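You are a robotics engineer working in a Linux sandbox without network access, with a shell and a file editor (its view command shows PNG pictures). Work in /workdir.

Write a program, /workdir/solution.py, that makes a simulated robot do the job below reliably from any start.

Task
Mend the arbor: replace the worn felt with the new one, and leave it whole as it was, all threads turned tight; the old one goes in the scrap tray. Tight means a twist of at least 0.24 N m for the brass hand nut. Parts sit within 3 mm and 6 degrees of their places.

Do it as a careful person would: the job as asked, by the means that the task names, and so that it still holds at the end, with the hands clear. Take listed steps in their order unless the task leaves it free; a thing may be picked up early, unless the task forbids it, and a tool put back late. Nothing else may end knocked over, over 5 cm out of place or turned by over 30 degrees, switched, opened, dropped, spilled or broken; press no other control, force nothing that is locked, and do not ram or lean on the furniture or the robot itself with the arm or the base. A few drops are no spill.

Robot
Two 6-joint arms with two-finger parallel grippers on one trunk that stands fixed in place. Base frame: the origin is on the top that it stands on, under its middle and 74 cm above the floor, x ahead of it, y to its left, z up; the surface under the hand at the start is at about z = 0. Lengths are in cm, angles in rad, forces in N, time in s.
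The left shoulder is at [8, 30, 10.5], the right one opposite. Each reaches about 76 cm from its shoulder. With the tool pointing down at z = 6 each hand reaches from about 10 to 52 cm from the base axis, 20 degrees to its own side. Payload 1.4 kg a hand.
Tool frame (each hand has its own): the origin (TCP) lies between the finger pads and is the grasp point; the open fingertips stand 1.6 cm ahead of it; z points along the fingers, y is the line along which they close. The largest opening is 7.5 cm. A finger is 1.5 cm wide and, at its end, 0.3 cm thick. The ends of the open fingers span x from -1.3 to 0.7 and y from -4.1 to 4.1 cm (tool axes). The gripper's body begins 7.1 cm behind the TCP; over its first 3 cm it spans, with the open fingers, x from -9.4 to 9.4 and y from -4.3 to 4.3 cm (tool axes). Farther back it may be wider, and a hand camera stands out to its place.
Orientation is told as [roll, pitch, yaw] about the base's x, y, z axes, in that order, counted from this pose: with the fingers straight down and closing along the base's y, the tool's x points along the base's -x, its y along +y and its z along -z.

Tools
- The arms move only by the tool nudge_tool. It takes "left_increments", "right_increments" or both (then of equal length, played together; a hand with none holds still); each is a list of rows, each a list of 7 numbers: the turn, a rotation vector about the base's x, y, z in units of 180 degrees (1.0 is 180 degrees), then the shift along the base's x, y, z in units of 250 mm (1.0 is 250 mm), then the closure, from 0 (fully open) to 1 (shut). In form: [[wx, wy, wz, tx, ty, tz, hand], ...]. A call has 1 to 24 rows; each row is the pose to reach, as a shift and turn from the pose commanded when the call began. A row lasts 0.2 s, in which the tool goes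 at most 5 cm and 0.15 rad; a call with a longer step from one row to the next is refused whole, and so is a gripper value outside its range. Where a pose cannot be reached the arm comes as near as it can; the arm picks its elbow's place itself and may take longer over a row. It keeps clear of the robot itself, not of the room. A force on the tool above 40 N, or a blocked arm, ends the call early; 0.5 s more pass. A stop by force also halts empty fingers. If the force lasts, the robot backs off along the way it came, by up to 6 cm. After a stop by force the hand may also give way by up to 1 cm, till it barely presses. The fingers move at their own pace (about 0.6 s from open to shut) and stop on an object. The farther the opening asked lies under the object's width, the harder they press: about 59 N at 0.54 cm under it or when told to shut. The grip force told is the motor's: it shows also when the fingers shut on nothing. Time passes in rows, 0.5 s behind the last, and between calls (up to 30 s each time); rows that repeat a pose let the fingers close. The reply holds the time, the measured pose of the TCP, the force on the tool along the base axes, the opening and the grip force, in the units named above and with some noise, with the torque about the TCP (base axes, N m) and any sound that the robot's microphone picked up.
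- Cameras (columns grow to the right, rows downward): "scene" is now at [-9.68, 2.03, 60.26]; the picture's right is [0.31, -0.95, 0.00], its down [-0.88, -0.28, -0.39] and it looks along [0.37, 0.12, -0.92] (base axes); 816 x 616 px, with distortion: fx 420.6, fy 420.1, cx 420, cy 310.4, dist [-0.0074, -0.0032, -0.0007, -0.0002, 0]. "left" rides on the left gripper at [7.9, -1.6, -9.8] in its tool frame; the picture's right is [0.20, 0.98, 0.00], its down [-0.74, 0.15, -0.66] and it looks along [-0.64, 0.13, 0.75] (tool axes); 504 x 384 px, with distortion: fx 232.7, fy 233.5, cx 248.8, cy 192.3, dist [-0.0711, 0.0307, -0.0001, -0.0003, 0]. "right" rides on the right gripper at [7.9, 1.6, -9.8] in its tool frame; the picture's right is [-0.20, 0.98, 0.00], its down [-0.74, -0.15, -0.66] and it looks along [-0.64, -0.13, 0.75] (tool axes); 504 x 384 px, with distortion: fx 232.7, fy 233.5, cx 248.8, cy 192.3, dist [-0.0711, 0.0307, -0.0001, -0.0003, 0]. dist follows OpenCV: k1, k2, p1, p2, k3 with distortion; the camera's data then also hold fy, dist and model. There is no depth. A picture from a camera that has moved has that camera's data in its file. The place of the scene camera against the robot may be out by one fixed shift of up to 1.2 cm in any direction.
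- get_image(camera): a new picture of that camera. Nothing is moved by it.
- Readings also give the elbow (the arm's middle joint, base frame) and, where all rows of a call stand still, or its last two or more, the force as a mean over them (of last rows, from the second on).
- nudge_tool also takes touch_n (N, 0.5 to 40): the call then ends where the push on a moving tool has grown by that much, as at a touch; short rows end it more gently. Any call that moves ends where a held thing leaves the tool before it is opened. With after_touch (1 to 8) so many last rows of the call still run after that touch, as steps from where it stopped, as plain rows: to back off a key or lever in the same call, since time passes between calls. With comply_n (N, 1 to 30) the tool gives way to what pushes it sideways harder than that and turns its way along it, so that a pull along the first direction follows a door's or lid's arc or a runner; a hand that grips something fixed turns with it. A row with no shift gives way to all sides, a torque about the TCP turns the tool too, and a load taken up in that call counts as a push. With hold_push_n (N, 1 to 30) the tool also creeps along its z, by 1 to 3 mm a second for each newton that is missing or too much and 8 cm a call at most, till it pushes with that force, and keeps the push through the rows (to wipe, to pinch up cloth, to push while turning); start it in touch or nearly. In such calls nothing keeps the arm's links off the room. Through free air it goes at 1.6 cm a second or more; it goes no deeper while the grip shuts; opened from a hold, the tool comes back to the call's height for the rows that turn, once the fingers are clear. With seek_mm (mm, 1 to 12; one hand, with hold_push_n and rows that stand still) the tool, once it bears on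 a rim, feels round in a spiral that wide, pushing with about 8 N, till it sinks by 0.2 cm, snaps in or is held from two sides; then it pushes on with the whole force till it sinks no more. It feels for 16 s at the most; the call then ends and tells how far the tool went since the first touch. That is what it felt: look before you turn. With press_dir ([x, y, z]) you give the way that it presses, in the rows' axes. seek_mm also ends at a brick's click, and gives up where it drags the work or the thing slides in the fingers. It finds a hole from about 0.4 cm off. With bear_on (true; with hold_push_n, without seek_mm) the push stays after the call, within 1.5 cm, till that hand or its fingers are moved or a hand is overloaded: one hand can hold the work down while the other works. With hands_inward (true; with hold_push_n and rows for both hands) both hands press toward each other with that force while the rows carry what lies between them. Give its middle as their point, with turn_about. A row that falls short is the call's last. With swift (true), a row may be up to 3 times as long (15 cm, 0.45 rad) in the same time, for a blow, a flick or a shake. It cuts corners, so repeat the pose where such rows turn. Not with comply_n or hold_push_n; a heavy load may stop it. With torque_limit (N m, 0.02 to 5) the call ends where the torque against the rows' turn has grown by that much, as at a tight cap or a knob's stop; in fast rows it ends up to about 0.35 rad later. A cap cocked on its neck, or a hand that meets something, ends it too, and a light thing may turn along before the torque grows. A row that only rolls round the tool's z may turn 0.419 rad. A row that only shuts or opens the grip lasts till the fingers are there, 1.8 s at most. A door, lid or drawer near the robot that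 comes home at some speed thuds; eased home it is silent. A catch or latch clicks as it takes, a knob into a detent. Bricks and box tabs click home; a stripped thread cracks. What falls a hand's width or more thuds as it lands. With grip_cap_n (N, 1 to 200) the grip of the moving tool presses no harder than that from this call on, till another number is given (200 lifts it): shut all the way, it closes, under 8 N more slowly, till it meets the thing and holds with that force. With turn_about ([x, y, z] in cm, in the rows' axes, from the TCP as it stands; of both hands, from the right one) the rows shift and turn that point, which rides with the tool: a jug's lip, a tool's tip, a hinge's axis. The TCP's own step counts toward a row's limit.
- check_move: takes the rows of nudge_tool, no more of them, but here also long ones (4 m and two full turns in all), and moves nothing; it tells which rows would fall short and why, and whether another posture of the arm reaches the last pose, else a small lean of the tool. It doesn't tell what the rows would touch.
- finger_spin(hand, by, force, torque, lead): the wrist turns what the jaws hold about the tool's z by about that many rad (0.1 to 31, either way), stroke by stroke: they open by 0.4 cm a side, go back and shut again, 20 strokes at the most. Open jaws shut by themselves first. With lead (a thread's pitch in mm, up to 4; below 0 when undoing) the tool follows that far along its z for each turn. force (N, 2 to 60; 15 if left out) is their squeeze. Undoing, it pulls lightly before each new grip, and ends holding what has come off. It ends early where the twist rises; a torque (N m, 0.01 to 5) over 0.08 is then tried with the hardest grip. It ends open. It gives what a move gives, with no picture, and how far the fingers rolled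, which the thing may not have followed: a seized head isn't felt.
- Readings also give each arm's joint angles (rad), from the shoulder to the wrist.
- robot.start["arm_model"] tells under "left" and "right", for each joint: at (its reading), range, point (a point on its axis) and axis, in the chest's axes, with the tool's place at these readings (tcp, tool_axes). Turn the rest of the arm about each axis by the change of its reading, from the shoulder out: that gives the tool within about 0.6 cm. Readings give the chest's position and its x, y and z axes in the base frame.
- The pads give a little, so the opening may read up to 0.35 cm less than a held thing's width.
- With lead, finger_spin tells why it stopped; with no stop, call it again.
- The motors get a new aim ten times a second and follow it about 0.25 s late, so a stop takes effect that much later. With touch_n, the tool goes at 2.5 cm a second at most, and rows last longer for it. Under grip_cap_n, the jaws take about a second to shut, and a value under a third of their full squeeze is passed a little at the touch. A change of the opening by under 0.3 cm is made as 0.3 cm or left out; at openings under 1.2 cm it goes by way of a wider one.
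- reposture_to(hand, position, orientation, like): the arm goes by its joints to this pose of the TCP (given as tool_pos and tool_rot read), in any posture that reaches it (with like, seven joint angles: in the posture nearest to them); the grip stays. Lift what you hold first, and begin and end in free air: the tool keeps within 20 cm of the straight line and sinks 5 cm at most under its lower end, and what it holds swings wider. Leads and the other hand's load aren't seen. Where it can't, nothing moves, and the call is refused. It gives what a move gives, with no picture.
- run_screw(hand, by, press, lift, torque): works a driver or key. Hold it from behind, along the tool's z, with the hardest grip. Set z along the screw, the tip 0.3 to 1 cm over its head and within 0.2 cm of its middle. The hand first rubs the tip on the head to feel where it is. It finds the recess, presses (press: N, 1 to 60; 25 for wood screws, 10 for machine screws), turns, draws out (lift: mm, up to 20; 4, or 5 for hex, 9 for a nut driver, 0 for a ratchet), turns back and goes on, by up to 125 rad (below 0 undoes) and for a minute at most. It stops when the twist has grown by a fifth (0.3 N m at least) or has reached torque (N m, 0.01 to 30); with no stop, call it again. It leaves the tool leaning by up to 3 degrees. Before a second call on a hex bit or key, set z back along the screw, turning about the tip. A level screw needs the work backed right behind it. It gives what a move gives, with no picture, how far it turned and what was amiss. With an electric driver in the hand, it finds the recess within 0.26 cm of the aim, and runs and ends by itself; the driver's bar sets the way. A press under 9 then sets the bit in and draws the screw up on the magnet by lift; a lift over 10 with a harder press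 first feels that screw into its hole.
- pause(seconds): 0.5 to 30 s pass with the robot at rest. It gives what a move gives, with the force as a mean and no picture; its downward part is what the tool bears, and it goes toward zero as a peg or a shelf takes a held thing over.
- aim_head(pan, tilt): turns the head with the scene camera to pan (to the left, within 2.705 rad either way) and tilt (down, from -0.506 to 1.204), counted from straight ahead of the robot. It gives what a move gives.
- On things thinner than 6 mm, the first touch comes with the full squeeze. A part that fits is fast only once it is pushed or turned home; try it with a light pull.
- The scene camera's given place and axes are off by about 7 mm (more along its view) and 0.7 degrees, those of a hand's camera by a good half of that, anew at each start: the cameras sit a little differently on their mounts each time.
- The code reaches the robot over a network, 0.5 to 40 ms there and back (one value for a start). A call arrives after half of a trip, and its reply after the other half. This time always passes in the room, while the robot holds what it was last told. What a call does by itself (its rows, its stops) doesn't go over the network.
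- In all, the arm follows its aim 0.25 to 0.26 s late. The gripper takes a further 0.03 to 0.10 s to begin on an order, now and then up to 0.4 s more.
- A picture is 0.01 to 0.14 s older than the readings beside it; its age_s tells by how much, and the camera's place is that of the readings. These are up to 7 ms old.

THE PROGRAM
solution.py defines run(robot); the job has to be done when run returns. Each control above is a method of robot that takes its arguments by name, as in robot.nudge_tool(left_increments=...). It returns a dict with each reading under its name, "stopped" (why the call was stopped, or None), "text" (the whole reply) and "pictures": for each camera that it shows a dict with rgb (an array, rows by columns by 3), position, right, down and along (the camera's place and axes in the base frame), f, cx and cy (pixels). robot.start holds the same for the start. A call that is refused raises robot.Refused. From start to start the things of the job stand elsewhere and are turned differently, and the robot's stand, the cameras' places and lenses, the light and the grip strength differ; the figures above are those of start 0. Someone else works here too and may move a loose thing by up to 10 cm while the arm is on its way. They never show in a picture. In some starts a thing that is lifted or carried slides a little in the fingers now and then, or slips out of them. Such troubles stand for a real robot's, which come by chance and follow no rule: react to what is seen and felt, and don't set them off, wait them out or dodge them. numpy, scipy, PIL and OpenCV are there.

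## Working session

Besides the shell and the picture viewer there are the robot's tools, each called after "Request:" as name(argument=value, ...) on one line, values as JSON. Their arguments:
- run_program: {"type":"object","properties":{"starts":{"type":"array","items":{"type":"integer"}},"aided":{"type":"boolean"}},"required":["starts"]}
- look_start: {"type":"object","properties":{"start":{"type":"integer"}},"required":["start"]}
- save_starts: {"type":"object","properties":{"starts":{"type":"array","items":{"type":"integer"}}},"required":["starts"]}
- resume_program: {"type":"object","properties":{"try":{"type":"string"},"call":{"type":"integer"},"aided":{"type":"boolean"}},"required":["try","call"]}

Start 0 reads:
t: 0.0
left_tool_pos: [39.79, 29.68, 11.83]
left_tool_rot: [-0.004, 0.021, -0.002]
left_force: [-0.5, -0.6, -0.3]
left_moment: [0.02, -0.02, 0.01]
left_finger_gap: 7.5
left_gripper_force: 0.1
left_joint angles: [0.007, 0.45, 0.0, 1.302, 1.41, 1.567, 0.005]
left_elbow: [19.51, 29.9, 34.29]
right_tool_pos: [30.61, -29.79, 12.49]
right_tool_rot: [0.005, 0.024, 0.012]
right_force: [-0.2, 0.2, -0.4]
right_moment: [0.01, 0.0, -0.01]
right_finger_gap: 7.5
right_gripper_force: 0.0
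right_joint angles: [0.007, 0.089, 0.0, 1.737, 1.34, 1.566, -0.005]
right_elbow: [10.4, -30.01, 36.82]
chest position: [-0.01, 0.0, 10.48]
chest axes: [[1.0, 0.0, 0.0], [0.0, 1.0, 0.0], [0.0, 0.0, 1.0]]
head pan, tilt: [0.311, 1.166]
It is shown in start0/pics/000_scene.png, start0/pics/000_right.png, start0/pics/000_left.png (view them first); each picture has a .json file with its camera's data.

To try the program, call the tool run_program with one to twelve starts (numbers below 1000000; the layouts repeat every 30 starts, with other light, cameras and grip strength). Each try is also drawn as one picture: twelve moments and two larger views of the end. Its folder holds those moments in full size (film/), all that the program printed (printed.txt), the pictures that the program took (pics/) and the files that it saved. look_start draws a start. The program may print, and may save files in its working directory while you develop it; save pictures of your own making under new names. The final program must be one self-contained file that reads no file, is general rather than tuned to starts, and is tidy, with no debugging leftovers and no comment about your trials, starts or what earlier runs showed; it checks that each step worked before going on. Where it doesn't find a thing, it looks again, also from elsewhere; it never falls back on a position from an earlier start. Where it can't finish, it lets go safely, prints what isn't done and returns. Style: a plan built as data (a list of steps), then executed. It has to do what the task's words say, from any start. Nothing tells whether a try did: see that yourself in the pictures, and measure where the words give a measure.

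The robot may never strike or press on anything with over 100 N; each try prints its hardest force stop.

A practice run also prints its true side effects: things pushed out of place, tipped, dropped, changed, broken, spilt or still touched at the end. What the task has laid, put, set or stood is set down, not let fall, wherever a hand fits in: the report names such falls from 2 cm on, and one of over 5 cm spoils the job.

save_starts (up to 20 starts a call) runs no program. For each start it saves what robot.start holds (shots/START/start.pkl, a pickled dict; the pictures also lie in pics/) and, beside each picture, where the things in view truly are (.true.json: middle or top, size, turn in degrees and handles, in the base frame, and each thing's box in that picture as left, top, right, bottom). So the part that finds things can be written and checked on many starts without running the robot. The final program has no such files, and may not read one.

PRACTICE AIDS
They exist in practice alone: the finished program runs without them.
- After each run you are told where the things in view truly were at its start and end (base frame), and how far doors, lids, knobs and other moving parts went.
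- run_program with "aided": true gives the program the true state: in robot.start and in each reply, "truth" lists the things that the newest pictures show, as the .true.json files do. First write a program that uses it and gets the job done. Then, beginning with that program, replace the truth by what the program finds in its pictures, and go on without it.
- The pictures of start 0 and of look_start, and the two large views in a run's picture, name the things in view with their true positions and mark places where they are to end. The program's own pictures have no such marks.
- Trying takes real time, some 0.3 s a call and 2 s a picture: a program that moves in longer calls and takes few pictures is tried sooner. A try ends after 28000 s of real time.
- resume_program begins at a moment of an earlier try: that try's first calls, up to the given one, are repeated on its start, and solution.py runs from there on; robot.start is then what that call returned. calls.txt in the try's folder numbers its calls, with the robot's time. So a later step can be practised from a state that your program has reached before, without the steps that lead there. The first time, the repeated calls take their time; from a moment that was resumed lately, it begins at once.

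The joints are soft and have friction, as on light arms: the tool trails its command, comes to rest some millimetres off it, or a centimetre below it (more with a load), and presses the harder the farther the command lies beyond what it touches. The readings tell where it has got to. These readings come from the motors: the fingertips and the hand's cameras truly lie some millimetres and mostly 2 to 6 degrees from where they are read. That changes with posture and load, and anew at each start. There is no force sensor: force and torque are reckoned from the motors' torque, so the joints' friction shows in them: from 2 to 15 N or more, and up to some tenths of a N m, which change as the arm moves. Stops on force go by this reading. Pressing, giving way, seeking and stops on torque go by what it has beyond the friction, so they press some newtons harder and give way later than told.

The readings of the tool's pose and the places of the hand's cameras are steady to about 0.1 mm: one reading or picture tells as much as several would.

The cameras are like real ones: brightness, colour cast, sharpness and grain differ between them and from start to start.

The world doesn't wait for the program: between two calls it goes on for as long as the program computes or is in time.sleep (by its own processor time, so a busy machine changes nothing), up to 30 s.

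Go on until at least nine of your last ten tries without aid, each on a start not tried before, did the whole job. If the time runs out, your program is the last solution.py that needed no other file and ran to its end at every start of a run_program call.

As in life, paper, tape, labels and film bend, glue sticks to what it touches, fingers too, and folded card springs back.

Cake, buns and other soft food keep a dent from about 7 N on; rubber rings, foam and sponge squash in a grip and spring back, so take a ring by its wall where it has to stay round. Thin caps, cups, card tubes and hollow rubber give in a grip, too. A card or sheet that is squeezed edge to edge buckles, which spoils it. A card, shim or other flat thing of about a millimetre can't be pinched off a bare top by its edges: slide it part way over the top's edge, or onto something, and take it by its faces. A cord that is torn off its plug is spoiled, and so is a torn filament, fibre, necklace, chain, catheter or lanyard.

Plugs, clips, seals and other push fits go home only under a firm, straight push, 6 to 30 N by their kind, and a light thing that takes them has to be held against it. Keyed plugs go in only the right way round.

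```bash
cd /workdir; ls -laR . | head -50; cat start0/pics/*.json; nproc; free -g; python3 -V
```

```text
.:
total 16
drwxr-xr-x  4 agent agent 4096 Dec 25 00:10 .
drwxr-xr-x 22 root  root  4096 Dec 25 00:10 ..
drwxr-xr-x  2 agent agent 4096 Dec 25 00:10 pics
drwxr-xr-x  3 agent agent 4096 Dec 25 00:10 start0

./pics:
total 8
drwxr-xr-x 2 agent agent 4096 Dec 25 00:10 .
drwxr-xr-x 4 agent agent 4096 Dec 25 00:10 ..

./start0:
total 12
drwxr-xr-x 3 agent agent 4096 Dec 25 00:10 .
drwxr-xr-x 4 agent agent 4096 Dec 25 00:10 ..
drwxr-xr-x 2 agent agent 4096 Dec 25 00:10 pics

./start0/pics:
total 1248
drwxr-xr-x 2 agent agent   4096 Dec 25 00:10 .
drwxr-xr-x 3 agent agent   4096 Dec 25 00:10 ..
-rw-r--r-- 1 agent agent    272 Jan  1  1970 000_left.json
-rw-r--r-- 1 agent agent 220692 Jan  1  1970 000_left.png
-rw-r--r-- 1 agent agent    275 Jan  1  1970 000_right.json
-rw-r--r-- 1 agent agent 290438 Jan  1  1970 000_right.png
-rw-r--r-- 1 agent agent    275 Jan  1  1970 000_scene.json
-rw-r--r-- 1 agent agent 743832 Jan  1  1970 000_scene.png
{"position": [32.09, 28.18, 21.73], "right": [-0.2009, 0.9796, -0.0], "down": [0.7519, 0.1543, 0.641], "along": [0.6279, 0.1288, -0.7675], "f": 232.7, "cx": 248.8, "cy": 192.3, "fy": 233.5, "dist": [-0.0711, 0.0307, -0.0001, -0.0003, 0], "model": "radial", "age_s": 0.033}{"position": [23.01, -28.21, 22.49], "right": [0.1928, 0.9813, -0.0011], "down": [0.7557, -0.1478, 0.638], "along": [0.6259, -0.1239, -0.77], "f": 232.7, "cx": 248.8, "cy": 192.3, "fy": 233.5, "dist": [-0.0711, 0.0307, -0.0001, -0.0003, 0], "model": "radial", "age_s": 0.037}{"position": [-9.68, 2.03, 60.26], "right": [0.3053, -0.9523, 0.0], "down": [-0.8754, -0.2807, -0.3936], "along": [0.3748, 0.1202, -0.9193], "f": 420.6, "cx": 420.0, "cy": 310.4, "fy": 420.1, "dist":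 [-0.0074, -0.0032, -0.0007, -0.0002, 0], "model": "radial", "age_s": 0.031}2
               total        used        free      shared  buff/cache   available
Mem:               3           0           3           0           0           3
Swap:              0           0           0
Python 3.13.15
```

View /workdir/start0/pics/000_scene.png

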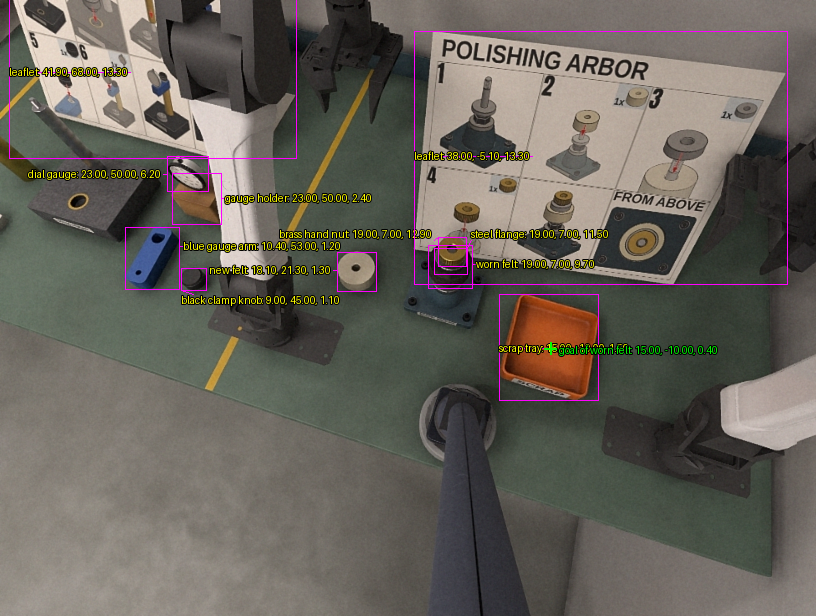

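View /workdir/start0/pics/000_right.png

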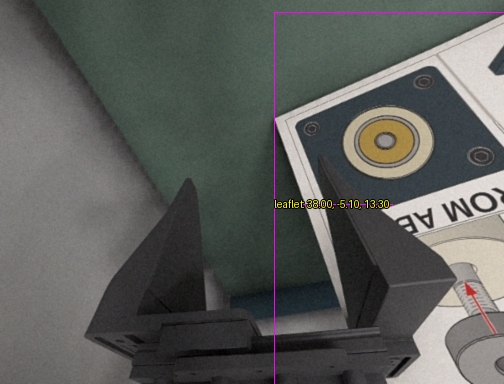

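View /workdir/start0/pics/000_left.png

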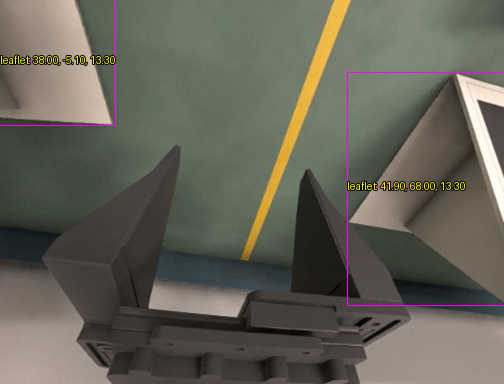

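Request:
save_starts(starts=[0,1,2,3,4,5,6,7,8,9,10,11,12,13,14,15,16,17,18,19])

```text
shots/0: start.pkl, pics/000_scene.true.json, pics/000_right.true.json, pics/000_left.true.json
shots/1: start.pkl, pics/000_scene.true.json, pics/000_right.true.json, pics/000_left.true.json
shots/2: start.pkl, pics/000_scene.true.json, pics/000_right.true.json, pics/000_left.true.json
shots/3: start.pkl, pics/000_scene.true.json, pics/000_right.true.json, pics/000_left.true.json
shots/4: start.pkl, pics/000_scene.true.json, pics/000_right.true.json, pics/000_left.true.json
shots/5: start.pkl, pics/000_scene.true.json, pics/000_right.true.json, pics/000_left.true.json
shots/6: start.pkl, pics/000_scene.true.json, pics/000_right.true.json, pics/000_left.true.json
shots/7: start.pkl, pics/000_scene.true.json, pics/000_right.true.json, pics/000_left.true.json
shots/8: start.pkl, pics/000_scene.true.json, pics/000_right.true.json, pics/000_left.true.json
shots/9: start.pkl, pics/000_scene.true.json, pics/000_right.true.json, pics/000_left.true.json
shots/10: start.pkl, pics/000_scene.true.json, pics/000_right.true.json, pics/000_left.true.json
shots/11: start.pkl, pics/000_scene.true.json, pics/000_right.true.json, pics/000_left.true.json
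shots/12: start.pkl, pics/000_scene.true.json, pics/000_right.true.json, pics/000_left.true.json
shots/13: start.pkl, pics/000_scene.true.json, pics/000_right.true.json, pics/000_left.true.json
shots/14: start.pkl, pics/000_scene.true.json, pics/000_right.true.json, pics/000_left.true.json
shots/15: start.pkl, pics/000_scene.true.json, pics/000_right.true.json, pics/000_left.true.json
shots/16: start.pkl, pics/000_scene.true.json, pics/000_right.true.json, pics/000_left.true.json
shots/17: start.pkl, pics/000_scene.true.json, pics/000_right.true.json, pics/000_left.true.json
shots/18: start.pkl, pics/000_scene.true.json, pics/000_right.true.json, pics/000_left.true.json
shots/19: start.pkl, pics/000_scene.true.json, pics/000_right.true.json, pics/000_left.true.json
```

```bash
cd /workdir; ls; ls -R shots/0; pip list 2>/dev/null
```

```text
pics
shots
start0
shots/0:
pics
start.pkl

shots/0/pics:
000_left.json
000_left.png
000_left.true.json
000_right.json
000_right.png
000_right.true.json
000_scene.json
000_scene.png
000_scene.true.json
```

Request:
save_starts(starts=[20,21,22,23,24,25,26,27,28,29,30,31,32,33,34,35,36,37,38,39])

```text
shots/20: start.pkl, pics/000_scene.true.json, pics/000_right.true.json, pics/000_left.true.json
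shots/21: start.pkl, pics/000_scene.true.json, pics/000_right.true.json, pics/000_left.true.json
shots/22: start.pkl, pics/000_scene.true.json, pics/000_right.true.json, pics/000_left.true.json
shots/23: start.pkl, pics/000_scene.true.json, pics/000_right.true.json, pics/000_left.true.json
shots/24: start.pkl, pics/000_scene.true.json, pics/000_right.true.json, pics/000_left.true.json
shots/25: start.pkl, pics/000_scene.true.json, pics/000_right.true.json, pics/000_left.true.json
shots/26: start.pkl, pics/000_scene.true.json, pics/000_right.true.json, pics/000_left.true.json
shots/27: start.pkl, pics/000_scene.true.json, pics/000_right.true.json, pics/000_left.true.json
shots/28: start.pkl, pics/000_scene.true.json, pics/000_right.true.json, pics/000_left.true.json
shots/29: start.pkl, pics/000_scene.true.json, pics/000_right.true.json, pics/000_left.true.json
shots/30: start.pkl, pics/000_scene.true.json, pics/000_right.true.json, pics/000_left.true.json
shots/31: start.pkl, pics/000_scene.true.json, pics/000_right.true.json, pics/000_left.true.json
shots/32: start.pkl, pics/000_scene.true.json, pics/000_right.true.json, pics/000_left.true.json
shots/33: start.pkl, pics/000_scene.true.json, pics/000_right.true.json, pics/000_left.true.json
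shots/34: start.pkl, pics/000_scene.true.json, pics/000_right.true.json, pics/000_left.true.json
shots/35: start.pkl, pics/000_scene.true.json, pics/000_right.true.json, pics/000_left.true.json
shots/36: start.pkl, pics/000_scene.true.json, pics/000_right.true.json, pics/000_left.true.json
shots/37: start.pkl, pics/000_scene.true.json, pics/000_right.true.json, pics/000_left.true.json
shots/38: start.pkl, pics/000_scene.true.json, pics/000_right.true.json, pics/000_left.true.json
shots/39: start.pkl, pics/000_scene.true.json, pics/000_right.true.json, pics/000_left.true.json
```

```bash
cd /workdir; cat shots/0/pics/000_scene.true.json; echo; python3 -c "
import pickle,numpy as np
d=pickle.load(open('shots/0/start.pkl','rb'))
for k,v in d.items():
    if k=='pictures':
        for c,p in v.items(): print(c,{a:(b if a!='rgb' else b.shape) for a,b in p.items()})
    else: print(k,':',v)
import cv2,scipy;print(cv2.__version__,scipy.__version__,np.__version__)
"; python3 -c "import matplotlib" ; python3 -c "import torch"; python3 -c "import sklearn"; which gcc g++
```

```text
{"time_s": 0.0, "things": [{"name": "new felt", "centre": [18.1, 21.3, 1.3], "size": [5.8, 5.8, 2.5], "yaw": -82.0, "tilt": 0, "foot_top_z": [0.0, 2.5], "box": [337, 252, 376, 291]}, {"name": "steel flange", "centre": [19.0, 7.0, 11.5], "size": [4.2, 4.2, 1.1], "yaw": -90.0, "tilt": 0, "foot_top_z": [10.9, 12.0], "box": [434, 248, 467, 274]}, {"name": "brass hand nut", "centre": [19.0, 7.0, 12.9], "size": [3.6, 3.6, 1.9], "yaw": -90.0, "tilt": 0, "foot_top_z": [12.0, 13.9], "box": [438, 237, 466, 266]}, {"name": "worn felt", "centre": [19.0, 7.0, 9.7], "size": [5.8, 5.8, 2.5], "yaw": -90.0, "tilt": 0, "foot_top_z": [8.4, 10.9], "box": [428, 245, 472, 288]}, {"name": "tray", "top": [15.0, -10.0, 0.4],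 "size": [11.4, 12.4], "yaw": -90.0}, {"name": "leaflet", "centre": [38.0, -5.1, 13.3], "size": [42.0, 19.3, 26.5], "yaw": -81.0, "tilt": 0, "foot_top_z": [0.0, 26.5], "box": [414, 31, 787, 284]}, {"name": "dial gauge", "centre": [23.0, 50.0, 6.2], "size": [5.6, 1.9, 10.7], "yaw": -90.0, "tilt": 0, "foot_top_z": [0.8, 11.5], "box": [167, 156, 208, 191]}, {"name": "scrap tray", "centre": [15.0, -10.0, 1.5], "size": [12.0, 13.0, 3.0], "yaw": -90.0, "tilt": 0, "foot_top_z": [0.0, 3.0], "box": [499, 294, 598, 400]}, {"name": "gauge holder", "centre": [23.0, 50.0, 2.4], "size": [7.0, 6.0, 4.8], "yaw": -90.0, "tilt": 0, "foot_top_z": [0.0, 4.8], "box": [172, 173, 221, 224]}, {"name": "black clamp knob", "centre": [9.0, 45.0, 1.1], "size": [3.4, 3.4, 2.2], "yaw": 90.0, "tilt": 0, "foot_top_z": [0.0, 2.2], "box": [181, 268, 206, 290]}, {"name": "leaflet", "centre": [41.9, 68.0, 13.3], "size": [42.0, 19.3, 26.5], "yaw": -90.0, "tilt": 0, "foot_top_z": [0.0, 26.5], "box": [9, -10, 296, 158]}, {"name": "blue gauge arm", "centre": [10.4, 53.0, 1.2], "size": [3.4, 10.0, 2.4], "yaw": -86.0, "tilt": 0, "foot_top_z": [0.0, 2.4], "box": [125, 227, 179, 289]}]}
stopped : None
text : t: 0.0
left_tool_pos: [39.79, 29.68, 11.83]
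left_tool_rot: [-0.004, 0.021, -0.002]
left_force: [-0.5, -0.6, -0.3]
left_moment: [0.02, -0.02, 0.01]
left_finger_gap: 7.5
left_gripper_force: 0.1
left_joint angles: [0.007, 0.45, 0.0, 1.302, 1.41, 1.567, 0.005]
left_elbow: [19.51, 29.9, 34.29]
right_tool_pos: [30.61, -29.79, 12.49]
right_tool_rot: [0.005, 0.024, 0.012]
right_force: [-0.2, 0.2, -0.4]
right_moment: [0.01, 0.0, -0.01]
right_finger_gap: 7.5
right_gripper_force: 0.0
right_joint angles: [0.007, 0.089, 0.0, 1.737, 1.34, 1.566, -0.005]
right_elbow: [10.4, -30.01, 36.82]
chest position: [-0.01, 0.0, 10.48]
chest axes: [[1.0, 0.0, 0.0], [0.0, 1.0, 0.0], [0.0, 0.0, 1.0]]
head pan, tilt: [0.311, 1.166]
t : 0.0
left_tool_pos : [39.79, 29.68, 11.83]
left_tool_rot : [-0.004, 0.021, -0.002]
left_force : [-0.5, -0.6, -0.3]
left_moment : [0.02, -0.02, 0.01]
left_finger_gap : 7.5
left_gripper_force : 0.1
left_joint angles : [0.007, 0.45, 0.0, 1.302, 1.41, 1.567, 0.005]
left_elbow : [19.51, 29.9, 34.29]
right_tool_pos : [30.61, -29.79, 12.49]
right_tool_rot : [0.005, 0.024, 0.012]
right_force : [-0.2, 0.2, -0.4]
right_moment : [0.01, 0.0, -0.01]
right_finger_gap : 7.5
right_gripper_force : 0.0
right_joint angles : [0.007, 0.089, 0.0, 1.737, 1.34, 1.566, -0.005]
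right_elbow : [10.4, -30.01, 36.82]
chest position : [-0.01, 0.0, 10.48]
chest axes : [[1.0, 0.0, 0.0], [0.0, 1.0, 0.0], [0.0, 0.0, 1.0]]
head pan, tilt : [0.311, 1.166]
scene {'position': array([-9.68,  2.03, 60.26]), 'right': array([ 0.3053, -0.9523,  0.    ]), 'down': array([-0.8754, -0.2807, -0.3936]), 'along': array([ 0.3748,  0.1202, -0.9193]), 'f': 420.6, 'cx': 420.0, 'cy': 310.4, 'fy': 420.1, 'dist': array([-0.0074, -0.0032, -0.0007, -0.0002,  0.    ]), 'model': 'radial', 'age_s': 0.031, 'rgb': (616, 816, 3)}
right {'position': array([ 23.01, -28.21,  22.49]), 'right': array([ 0.1928,  0.9813, -0.0011]), 'down': array([ 0.7557, -0.1478,  0.638 ]), 'along': array([ 0.6259, -0.1239, -0.77  ]), 'f': 232.7, 'cx': 248.8, 'cy': 192.3, 'fy': 233.5, 'dist': array([-0.0711,  0.0307, -0.0001, -0.0003,  0.    ]), 'model': 'radial', 'age_s': 0.037, 'rgb': (384, 504, 3)}
left {'position': array([32.09, 28.18, 21.73]), 'right': array([-0.2009,  0.9796, -0.    ]), 'down': array([0.7519, 0.1543, 0.641 ]), 'along': array([ 0.6279,  0.1288, -0.7675]), 'f': 232.7, 'cx': 248.8, 'cy': 192.3, 'fy': 233.5, 'dist': array([-0.0711,  0.0307, -0.0001, -0.0003,  0.    ]), 'model': 'radial', 'age_s': 0.033, 'rgb': (384, 504, 3)}
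arm_model : {'left': {'at': [0.00698, 0.45029, 0.0, 1.30132, 1.4104, 1.56731, 0.00576], 'range': [[-2.58309, 3.01942], [-1.53589, 2.05949], [0.0, 0.0], [0.03491, 3.05433], [-1.53589, 1.53589], [0.03491, 3.10669], [-2.05949, 2.05949]], 'point': [[6.0, 30.0, -4.09], [8.0, 29.98, 0.0], [8.0, 29.98, 0.0], [19.49, 29.9, 23.77], [44.67, 29.73, 25.27], [48.47, 29.71, 17.79], [44.44, 29.72, 14.34]], 'axis': [[0.0, 0.0, -1.0], [0.0069, 1.0, 0.0], [0.0, 0.0, 0.0], [0.0069, 1.0, 0.0], [0.0069, 1.0, 0.0], [0.9998, -0.0069, -0.0205], [0.0205, 0.0033, 0.9998]], 'slides': [False, False, False, False, False, False, False], 'tcp': [39.78, 29.68, 1.33], 'tool_axes': [[-0.9998, 0.0011, 0.0205], [0.001, 1.0, -0.0033], [-0.0205, -0.0033, -0.9998]]}, 'right': {'at': [0.00698, 0.08988, 0.0, 1.7366, 1.33989, 1.56643, -0.00454], 'range': [[-2.58309, 3.01942], [-1.53589, 2.05949], [0.0, 0.0], [0.03491, 3.05433], [-1.53589, 1.53589], [0.03491, 3.10669], [-2.05949, 2.05949]], 'point': [[6.0, -30.0, -4.09], [8.0, -29.98, 0.0], [8.0, -29.98, 0.0], [10.37, -29.97, 26.3], [35.59, -29.79, 25.91], [39.36, -29.77, 18.41], [35.32, -29.78, 14.98]], 'axis': [[0.0, 0.0, 1.0], [-0.007, 1.0, 0.0], [0.0, 0.0, 0.0], [-0.007, 1.0, 0.0], [-0.007, 1.0, 0.0], [-0.9997, -0.007, 0.0247], [-0.0247, 0.0043, -0.9997]], 'slides': [False, False, False, False, False, False, False], 'tcp': [30.6, -29.77, 1.99], 'tool_axes': [[-0.9996, -0.0115, 0.0246], [-0.0114, 0.9999, 0.0046], [-0.0247, 0.0043, -0.9997]]}}
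4.12.0 1.16.1 2.3.5Traceback (most recent call last):
  File "<string>", line 1, in <module>
    import matplotlib
ModuleNotFoundError: No module named 'matplotlib'
Traceback (most recent call last):
  File "<string>", line 1, in <module>
    import torch
ModuleNotFoundError: No module named 'torch'
Traceback (most recent call last):
  File "<string>", line 1, in <module>
    import sklearn
ModuleNotFoundError: No module named 'sklearn'
which: no gcc in (/usr/local/sbin:/usr/local/bin:/usr/sbin:/usr/bin:/sbin:/bin)
which: no g++ in (/usr/local/sbin:/usr/local/bin:/usr/sbin:/usr/bin:/sbin:/bin)
```

```bash
cd /workdir; python3 -c "
import json,pickle
for s in range(40):
    t=json.load(open(f'shots/{s}/pics/000_scene.true.json'))['things']
    d=pickle.load(open(f'shots/{s}/start.pkl','rb'))
    print(s,'L',d['left_tool_pos'],'R',d['right_tool_pos'],'head',d['head pan, tilt'],d['chest position'], d['pictures']['scene']['position'], d['pictures']['scene']['f'], d['pictures']['left']['f'],d['pictures']['left']['rgb'].shape,d['pictures']['scene']['rgb'].shape)
    for x in t:
        if x['name'] in('new felt','worn felt','steel flange','brass hand nut','scrap tray','leaflet'): print('    ',x['name'],x.get('centre'),x['size'],x['yaw'])
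    print('     others:',[(x['name'],x.get('centre')) for x in t if x['name'] not in('new felt','worn felt','steel flange','brass hand nut','scrap tray','leaflet','tray')])
" | head -150
```

```text
0 L [39.79, 29.68, 11.83] R [30.61, -29.79, 12.49] head [0.311, 1.166] [-0.01, 0.0, 10.48] [-9.68  2.03 60.26] 420.6 232.7 (384, 504, 3) (616, 816, 3)
     new felt [18.1, 21.3, 1.3] [5.8, 5.8, 2.5] -82.0
     steel flange [19.0, 7.0, 11.5] [4.2, 4.2, 1.1] -90.0
     brass hand nut [19.0, 7.0, 12.9] [3.6, 3.6, 1.9] -90.0
     worn felt [19.0, 7.0, 9.7] [5.8, 5.8, 2.5] -90.0
     leaflet [38.0, -5.1, 13.3] [42.0, 19.3, 26.5] -81.0
     scrap tray [15.0, -10.0, 1.5] [12.0, 13.0, 3.0] -90.0
     leaflet [41.9, 68.0, 13.3] [42.0, 19.3, 26.5] -90.0
     others: [('dial gauge', [23.0, 50.0, 6.2]), ('gauge holder', [23.0, 50.0, 2.4]), ('black clamp knob', [9.0, 45.0, 1.1]), ('blue gauge arm', [10.4, 53.0, 1.2])]
1 L [39.59, 29.69, 11.78] R [39.83, -29.86, 12.3] head [0.4, 1.159] [-0.01, 0.01, 10.51] [-9.82  2.6  60.31] 406.4 232.7 (384, 504, 3) (616, 816, 3)
     new felt [16.3, 22.6, 1.3] [5.8, 5.8, 2.5] 7.0
     steel flange [19.0, 7.0, 11.5] [4.2, 4.2, 1.1] -90.0
     brass hand nut [19.0, 7.0, 12.9] [3.6, 3.6, 1.9] -90.0
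     worn felt [19.0, 7.0, 9.7] [5.8, 5.8, 2.5] -90.0
     leaflet [43.0, -1.9, 13.3] [42.0, 19.3, 26.5] -83.0
     scrap tray [15.0, -10.0, 1.5] [12.0, 13.0, 3.0] -90.0
     leaflet [41.9, 68.0, 13.3] [42.0, 19.3, 26.5] -90.0
     others: [('dial gauge', [23.0, 50.0, 6.2]), ('gauge holder', [23.0, 50.0, 2.4]), ('black clamp knob', [9.0, 45.0, 1.1]), ('blue gauge arm', [10.4, 53.0, 1.2]), ('granite gauge stand', [18.0, 68.0, 9.1])]
2 L [30.59, 29.7, 12.76] R [39.75, -29.72, 12.49] head [-0.019, 1.136] [0.01, 0.0, 10.51] [-9.1  -0.13 60.45] 423.1 232.7 (384, 504, 3) (616, 816, 3)
     new felt [25.6, 18.8, 1.3] [5.8, 5.8, 2.5] -44.0
     steel flange [19.0, 7.0, 11.5] [4.2, 4.2, 1.1] -90.0
     brass hand nut [19.0, 7.0, 12.9] [3.6, 3.6, 1.9] -90.0
     worn felt [19.0, 7.0, 9.7] [5.8, 5.8, 2.5] -90.0
     leaflet [45.6, 4.5, 13.3] [42.0, 19.3, 26.5] -90.0
     scrap tray [15.0, -10.0, 1.5] [12.0, 13.0, 3.0] -90.0
     leaflet [41.9, 68.0, 13.3] [42.0, 19.3, 26.5] -90.0
     others: [('gauge holder', [23.0, 50.0, 2.4]), ('black clamp knob', [9.0, 45.0, 1.1]), ('blue gauge arm', [10.4, 53.0, 1.2]), ('granite gauge stand', [18.0, 68.0, 9.1])]
3 L [30.35, 29.72, 14.51] R [39.8, -29.73, 12.04] head [0.157, 1.15] [-0.01, -0.0, 10.49] [-9.3   1.06 60.37] 407.6 232.7 (384, 504, 3) (616, 816, 3)
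     new felt [13.0, 14.7, 1.3] [5.8, 5.8, 2.5] 17.0
     steel flange [19.0, 7.0, 11.5] [4.2, 4.2, 1.1] -90.0
     brass hand nut [19.0, 7.0, 12.9] [3.6, 3.6, 1.9] -90.0
     worn felt [19.0, 7.0, 9.7] [5.8, 5.8, 2.5] -90.0
     leaflet [45.7, 3.1, 13.3] [42.0, 19.3, 26.5] -90.0
     scrap tray [15.0, -10.0, 1.5] [12.0, 13.0, 3.0] -90.0
     leaflet [41.9, 68.0, 13.3] [42.0, 19.3, 26.5] -90.0
     others: [('gauge holder', [23.0, 50.0, 2.4]), ('black clamp knob', [9.0, 45.0, 1.1]), ('blue gauge arm', [10.4, 53.0, 1.2]), ('granite gauge stand', [18.0, 68.0, 9.1])]
4 L [39.67, 29.72, 11.76] R [39.52, -29.7, 12.23] head [0.042, 1.133] [0.01, 0.01, 10.5] [-9.07  0.3  60.48] 386.3 232.7 (384, 504, 3) (616, 816, 3)
     new felt [19.2, 21.1, 1.3] [5.8, 5.8, 2.5] 13.0
     steel flange [19.0, 7.0, 11.5] [4.2, 4.2, 1.1] -90.0
     brass hand nut [19.0, 7.0, 12.9] [3.6, 3.6, 1.9] -90.0
     worn felt [19.0, 7.0, 9.7] [5.8, 5.8, 2.5] -90.0
     leaflet [40.4, 1.3, 13.3] [42.0, 19.3, 26.5] -100.0
     scrap tray [15.0, -10.0, 1.5] [12.0, 13.0, 3.0] -90.0
     leaflet [41.9, 68.0, 13.3] [42.0, 19.3, 26.5] -90.0
     others: [('dial gauge', [23.0, 50.0, 6.2]), ('gauge holder', [23.0, 50.0, 2.4]), ('black clamp knob', [9.0, 45.0, 1.1]), ('blue gauge arm', [10.4, 53.0, 1.2]), ('granite gauge stand', [18.0, 68.0, 9.1])]
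5 L [30.75, 29.71, 11.69] R [39.79, -29.72, 12.04] head [0.169, 1.131] [-0.01, -0.02, 10.49] [-9.15  1.17 60.49] 444.6 232.7 (384, 504, 3) (616, 816, 3)
     new felt [24.2, 28.2, 1.3] [5.8, 5.8, 2.5] 32.0
     steel flange [19.0, 7.0, 11.5] [4.2, 4.2, 1.1] -90.0
     brass hand nut [19.0, 7.0, 12.9] [3.6, 3.6, 1.9] -90.0
     worn felt [19.0, 7.0, 9.7] [5.8, 5.8, 2.5] -90.0
     leaflet [40.3, 3.7, 13.3] [42.0, 19.3, 26.5] -93.0
     scrap tray [15.0, -10.0, 1.5] [12.0, 13.0, 3.0] -90.0
     leaflet [41.9, 68.0, 13.3] [42.0, 19.3, 26.5] -90.0
     others: [('gauge holder', [23.0, 50.0, 2.4]), ('black clamp knob', [9.0, 45.0, 1.1]), ('blue gauge arm', [10.4, 53.0, 1.2]), ('granite gauge stand', [18.0, 68.0, 9.1])]
6 L [30.6, 29.71, 12.0] R [39.74, -29.73, 12.2] head [0.126, 1.129] [-0.0, -0.0, 10.49] [-9.08  0.88 60.51] 381.9 232.7 (384, 504, 3) (616, 816, 3)
     new felt [26.2, 25.4, 1.3] [5.8, 5.8, 2.5] -79.0
     steel flange [19.0, 7.0, 11.5] [4.2, 4.2, 1.1] -90.0
     brass hand nut [19.0, 7.0, 12.9] [3.6, 3.6, 1.9] -90.0
     worn felt [19.0, 7.0, 9.7] [5.8, 5.8, 2.5] -90.0
     leaflet [45.1, 4.1, 13.3] [42.0, 19.3, 26.5] -86.0
     scrap tray [15.0, -10.0, 1.5] [12.0, 13.0, 3.0] -90.0
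     leaflet [41.9, 68.0, 13.3] [42.0, 19.3, 26.5] -90.0
     others: [('gauge holder', [23.0, 50.0, 2.4]), ('black clamp knob', [9.0, 45.0, 1.1]), ('blue gauge arm', [10.4, 53.0, 1.2]), ('granite gauge stand', [18.0, 68.0, 9.1])]
7 L [30.59, 29.73, 12.29] R [39.78, -29.72, 12.04] head [-0.031, 1.129] [-0.03, -0.01, 10.5] [-9.04 -0.21 60.5 ] 446.6 232.7 (384, 504, 3) (616, 816, 3)
     new felt [26.5, 2.5, 1.3] [5.8, 5.8, 2.5] 17.0
     steel flange [19.0, 7.0, 11.5] [4.2, 4.2, 1.1] -90.0
     brass hand nut [19.0, 7.0, 12.9] [3.6, 3.6, 1.9] -90.0
     worn felt [19.0, 7.0, 9.7] [5.8, 5.8, 2.5] -90.0
     leaflet [44.1, 16.0, 13.3] [42.0, 19.3, 26.5] -89.0
     scrap tray [15.0, -10.0, 1.5] [12.0, 13.0, 3.0] -90.0
     leaflet [41.9, 68.0, 13.3] [42.0, 19.3, 26.5] -90.0
     others: [('gauge holder', [23.0, 50.0, 2.4]), ('black clamp knob', [9.0, 45.0, 1.1]), ('blue gauge arm', [10.4, 53.0, 1.2]), ('granite gauge stand', [18.0, 68.0, 9.1])]
8 L [29.28, 37.55, 11.84] R [39.8, -29.75, 12.0] head [0.133, 1.08] [-0.0, -0.01, 10.5] [-8.67  0.98 60.86] 363.7 232.7 (384, 504, 3) (616, 816, 3)
     new felt [11.8, 13.5, 1.3] [5.8, 5.8, 2.5] -159.0
     steel flange [19.0, 7.0, 11.5] [4.2, 4.2, 1.1] -90.0
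     brass hand nut [19.0, 7.0, 12.9] [3.6, 3.6, 1.9] -90.0
     worn felt [19.0, 7.0, 9.7] [5.8, 5.8, 2.5] -90.0
     leaflet [41.9, 68.0, 13.3] [42.0, 19.3, 26.5] -90.0
     scrap tray [15.0, -10.0, 1.5] [12.0, 13.0, 3.0] -90.0
     leaflet [41.5, 5.6, 13.3] [42.0, 19.3, 26.5] -82.0
     others: [('dial gauge', [23.0, 50.0, 6.2]), ('gauge holder', [23.0, 50.0, 2.4]), ('black clamp knob', [9.0, 45.0, 1.1]), ('blue gauge arm', [10.4, 53.0, 1.2]), ('granite gauge stand', [18.0, 68.0, 9.1])]
9 L [30.54, 29.71, 12.83] R [39.77, -29.72, 12.02] head [-0.26, 1.201] [-0.0, -0.01, 10.5] [-9.89 -1.62 60.04] 336.4 232.7 (384, 504, 3) (616, 816, 3)
     new felt [23.9, 21.9, 1.3] [5.8, 5.8, 2.5] 114.0
     steel flange [19.0, 7.0, 11.5] [4.2, 4.2, 1.1] -90.0
     brass hand nut [19.0, 7.0, 12.9] [3.6, 3.6, 1.9] -90.0
     worn felt [19.0, 7.0, 9.7] [5.8, 5.8, 2.5] -90.0
     leaflet [42.4, 17.3, 13.3] [42.0, 19.3, 26.5] -83.0
     scrap tray [15.0, -10.0, 1.5] [12.0, 13.0, 3.0] -90.0
     leaflet [41.9, 68.0, 13.3] [42.0, 19.3, 26.5] -90.0
     others: [('gauge holder', [23.0, 50.0, 2.4]), ('black clamp knob', [9.0, 45.0, 1.1]), ('blue gauge arm', [10.4, 53.0, 1.2]), ('granite gauge stand', [18.0, 68.0, 9.1])]
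10 L [39.84, 29.69, 10.6] R [39.83, -29.67, 11.87] head [0.166, 1.126] [-0.0, 0.03, 10.51] [-9.1   1.16 60.53] 338.2 232.7 (384, 504, 3) (616, 816, 3)
     new felt [22.2, 28.3, 1.3] [5.8, 5.8, 2.5] -115.0
     steel flange [19.0, 7.0, 11.5] [4.2, 4.2, 1.1] -90.0
     brass hand nut [19.0, 7.0, 12.9] [3.6, 3.6, 1.9] -90.0
     worn felt [19.0, 7.0, 9.7] [5.8, 5.8, 2.5] -90.0
     leaflet [38.7, 0.5, 13.3] [42.0, 19.3, 26.5] -89.0
     scrap tray [15.0, -10.0, 1.5] [12.0, 13.0, 3.0] -90.0
     leaflet [41.9, 68.0, 13.3] [42.0, 19.3, 26.5] -90.0
     others: [('dial gauge', [23.0, 50.0, 6.2]), ('gauge holder', [23.0, 50.0, 2.4]), ('black clamp knob', [9.0, 45.0, 1.1]), ('blue gauge arm', [10.4, 53.0, 1.2]), ('granite gauge stand', [18.0, 68.0, 9.1])]
11 L [30.63, 29.73, 12.15] R [39.82, -29.69, 12.5] head [0.33, 1.019] [-0.01, -0.01, 10.49] [-8.52  2.56 61.33] 397.9 232.7 (384, 504, 3) (616, 816, 3)
     new felt [18.7, 18.3, 1.3] [5.8, 5.8, 2.5] 60.0
     steel flange [19.0, 7.0, 11.5] [4.2, 4.2, 1.1] -90.0
     brass hand nut [19.0, 7.0, 12.9] [3.6, 3.6, 1.9] -90.0
     worn felt [19.0, 7.0, 9.7] [5.8, 5.8, 2.5] -90.0
     leaflet [45.0, 14.6, 13.3] [42.0, 19.3, 26.5] -82.0
     scrap tray [15.0, -10.0, 1.5] [12.0, 13.0, 3.0] -90.0
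     leaflet [41.9, 68.0, 13.3] [42.0, 19.3, 26.5] -90.0
     others: [('gauge holder', [23.0, 50.0, 2.4]), ('black clamp knob', [9.0, 45.0, 1.1]), ('blue gauge arm', [10.4, 53.0, 1.2]), ('granite gauge stand', [18.0, 68.0, 9.1])]
12 L [30.54, 29.77, 12.92] R [39.72, -29.67, 12.17] head [-0.094, 1.054] [-0.0, -0.01, 10.5] [-8.42 -0.72 61.06] 410.3 232.7 (384, 504, 3) (616, 816, 3)
     new felt [26.2, -0.5, 1.3] [5.8, 5.8, 2.5] -84.0
     steel flange [19.0, 7.0, 11.5] [4.2, 4.2, 1.1] -90.0
     brass hand nut [19.0, 7.0, 12.9] [3.6, 3.6, 1.9] -90.0
     worn felt [19.0, 7.0, 9.7] [5.8, 5.8, 2.5] -90.0
     leaflet [45.6, 6.7, 13.3] [42.0, 19.3, 26.5] -94.0
     scrap tray [15.0, -10.0, 1.5] [12.0, 13.0, 3.0] -90.0
     leaflet [41.9, 68.0, 13.3] [42.0, 19.3, 26.5] -90.0
     others: [('gauge holder', [23.0, 50.0, 2.4]), ('black clamp knob', [9.0, 45.0, 1.1]), ('blue gauge arm', [10.4, 53.0, 1.2]), ('granite gauge stand', [18.0, 68.0, 9.1])]
13 L [30.58, 29.78, 12.55] R [39.75, -29.68, 12.05] head [-0.422, 1.201] [-0.0, 0.0, 10.5] [-10.23  -2.6   60.04] 395.6 232.7 (384, 504, 3) (616, 816, 3)
     new felt [10.9, 8.8, 1.3] [5.8, 5.8, 2.5] 133.0
     steel flange [19.0, 7.0, 11.5] [4.2, 4.2, 1.1] -90.0
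     brass hand nut [19.0, 7.0, 12.9] [3.6, 3.6, 1.9] -90.0
     worn felt [19.0, 7.0, 9.7] [5.8, 5.8, 2.5] -90.0
     leaflet [40.4, 2.6, 13.3] [42.0, 19.3, 26.5] -96.0
     scrap tray [15.0, -10.0, 1.5] [12.0, 13.0, 3.0] -90.0
     leaflet [41.9, 68.0, 13.3] [42.0, 19.3, 26.5] -90.0
     others: [('gauge holder', [23.0, 50.0, 2.4]), ('black clamp knob', [9.0, 45.0, 1.1]), ('blue gauge arm', [10.4, 53.0, 1.2])]
14 L [39.85, 29.94, 12.79] R [39.83, -29.67, 12.11] head [0.274, 1.201] [-0.0, -0.02, 10.5] [-9.91  1.7  60.04] 428.8 232.7 (384, 504, 3) (616, 816, 3)
     new felt [9.5, 15.0, 1.3] [5.8, 5.8, 2.5] -42.0
     steel flange [19.0, 7.0, 11.5] [4.2, 4.2, 1.1] -90.0
     brass hand nut [19.0, 7.0, 12.9] [3.6, 3.6, 1.9] -90.0
     worn felt [19.0, 7.0, 9.7] [5.8, 5.8, 2.5] -90.0
     leaflet [37.5, 4.6, 13.3] [42.0, 19.3, 26.5] -78.0
     scrap tray [15.0, -10.0, 1.5] [12.0, 13.0, 3.0] -90.0
     leaflet [41.9, 68.0, 13.3] [42.0, 19.3, 26.5] -90.0
     others: [('dial gauge', [23.0, 50.0, 6.2]), ('gauge holder', [23.0, 50.0, 2.4]), ('black clamp knob', [9.0, 45.0, 1.1]), ('blue gauge arm', [10.4, 53.0, 1.2])]
15 L [30.62, 29.73, 12.0] R [39.76, -29.67, 12.08] head [0.084, 1.133] [-0.01, -0.0, 10.5] [-9.09  0.57 60.49] 362.8 232.7 (384, 504, 3) (616, 816, 3)
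     new felt [24.6, 24.1, 1.3] [5.8, 5.8, 2.5] 174.0
     steel flange [19.0, 7.0, 11.5] [4.2, 4.2, 1.1] -90.0
     brass hand nut [19.0, 7.0, 12.9] [3.6, 3.6, 1.9] -90.0
     worn felt [19.0, 7.0, 9.7] [5.8, 5.8, 2.5] -90.0
     leaflet [45.0, 10.8, 13.3] [42.0, 19.3, 26.5] -98.0
     scrap tray [15.0, -10.0, 1.5] [12.0, 13.0, 3.0] -90.0
     leaflet [41.9, 68.0, 13.3] [42.0, 19.3, 26.5] -90.0
     others: [('gauge holder', [23.0, 50.0, 2.4]), ('black clamp knob', [9.0, 45.0, 1.1]), ('blue gauge arm', [10.4, 53.0, 1.2]), ('granite gauge stand', [18.0, 68.0, 9.1])]
16 L [30.44, 29.71, 14.17] R [39.89, -29.73, 12.71] head [0.131, 1.066] [0.01, -0.0, 10.52] [-8.54  0.98 60.97] 405.5 232.7 (384, 504, 3) (616, 816, 3)
     new felt [20.2, 22.0, 1.3] [5.8, 5.8, 2.5] 122.0
     steel flange [19.0, 7.0, 11.5] [4.2, 4.2, 1.1] -90.0
     brass hand nut [19.0, 7.0, 12.9] [3.6, 3.6, 1.9] -90.0
     worn felt [19.0, 7.0, 9.7] [5.8, 5.8, 2.5] -90.0
     leaflet [45.4, 15.7, 13.3] [42.0, 19.3, 26.5] -72.0Traceback (most recent call last):
  File "<string>", line 8, in <module>
    if x['name'] in('new felt','worn felt','steel flange','brass hand nut','scrap tray','leaflet'): print('    ',x['name'],x.get('centre'),x['size'],x['yaw'])
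                                                                                                    ~~~~~^^^^^^^^^^^^^^^^^^^^^^^^^^^^^^^^^^^^^^^^^^^^^^^^^^^^^
BrokenPipeError: [Errno 32] Broken pipe
```

```bash
cd /workdir; mkdir -p v; python3 -c "
import cv2,numpy as np
for k in range(4):
    ims=[cv2.imread(f'shots/{s}/pics/000_scene.png') for s in range(k*9,k*9+9)]
    ims=[cv2.resize(i,(612,462),interpolation=cv2.INTER_AREA) for i in ims]
    cv2.imwrite(f'v/m{k}.png',np.vstack([np.hstack(ims[i*3:i*3+3]) for i in range(3)]))
import pickle
d=pickle.load(open('shots/0/start.pkl','rb'))
im=d['pictures']['scene']['rgb'][:,:,::-1]
cv2.imwrite('v/a.png',cv2.resize(im[20:410,320:800],None,fx=3,fy=3,interpolation=cv2.INTER_CUBIC))
"
```

```text
(no output)
```

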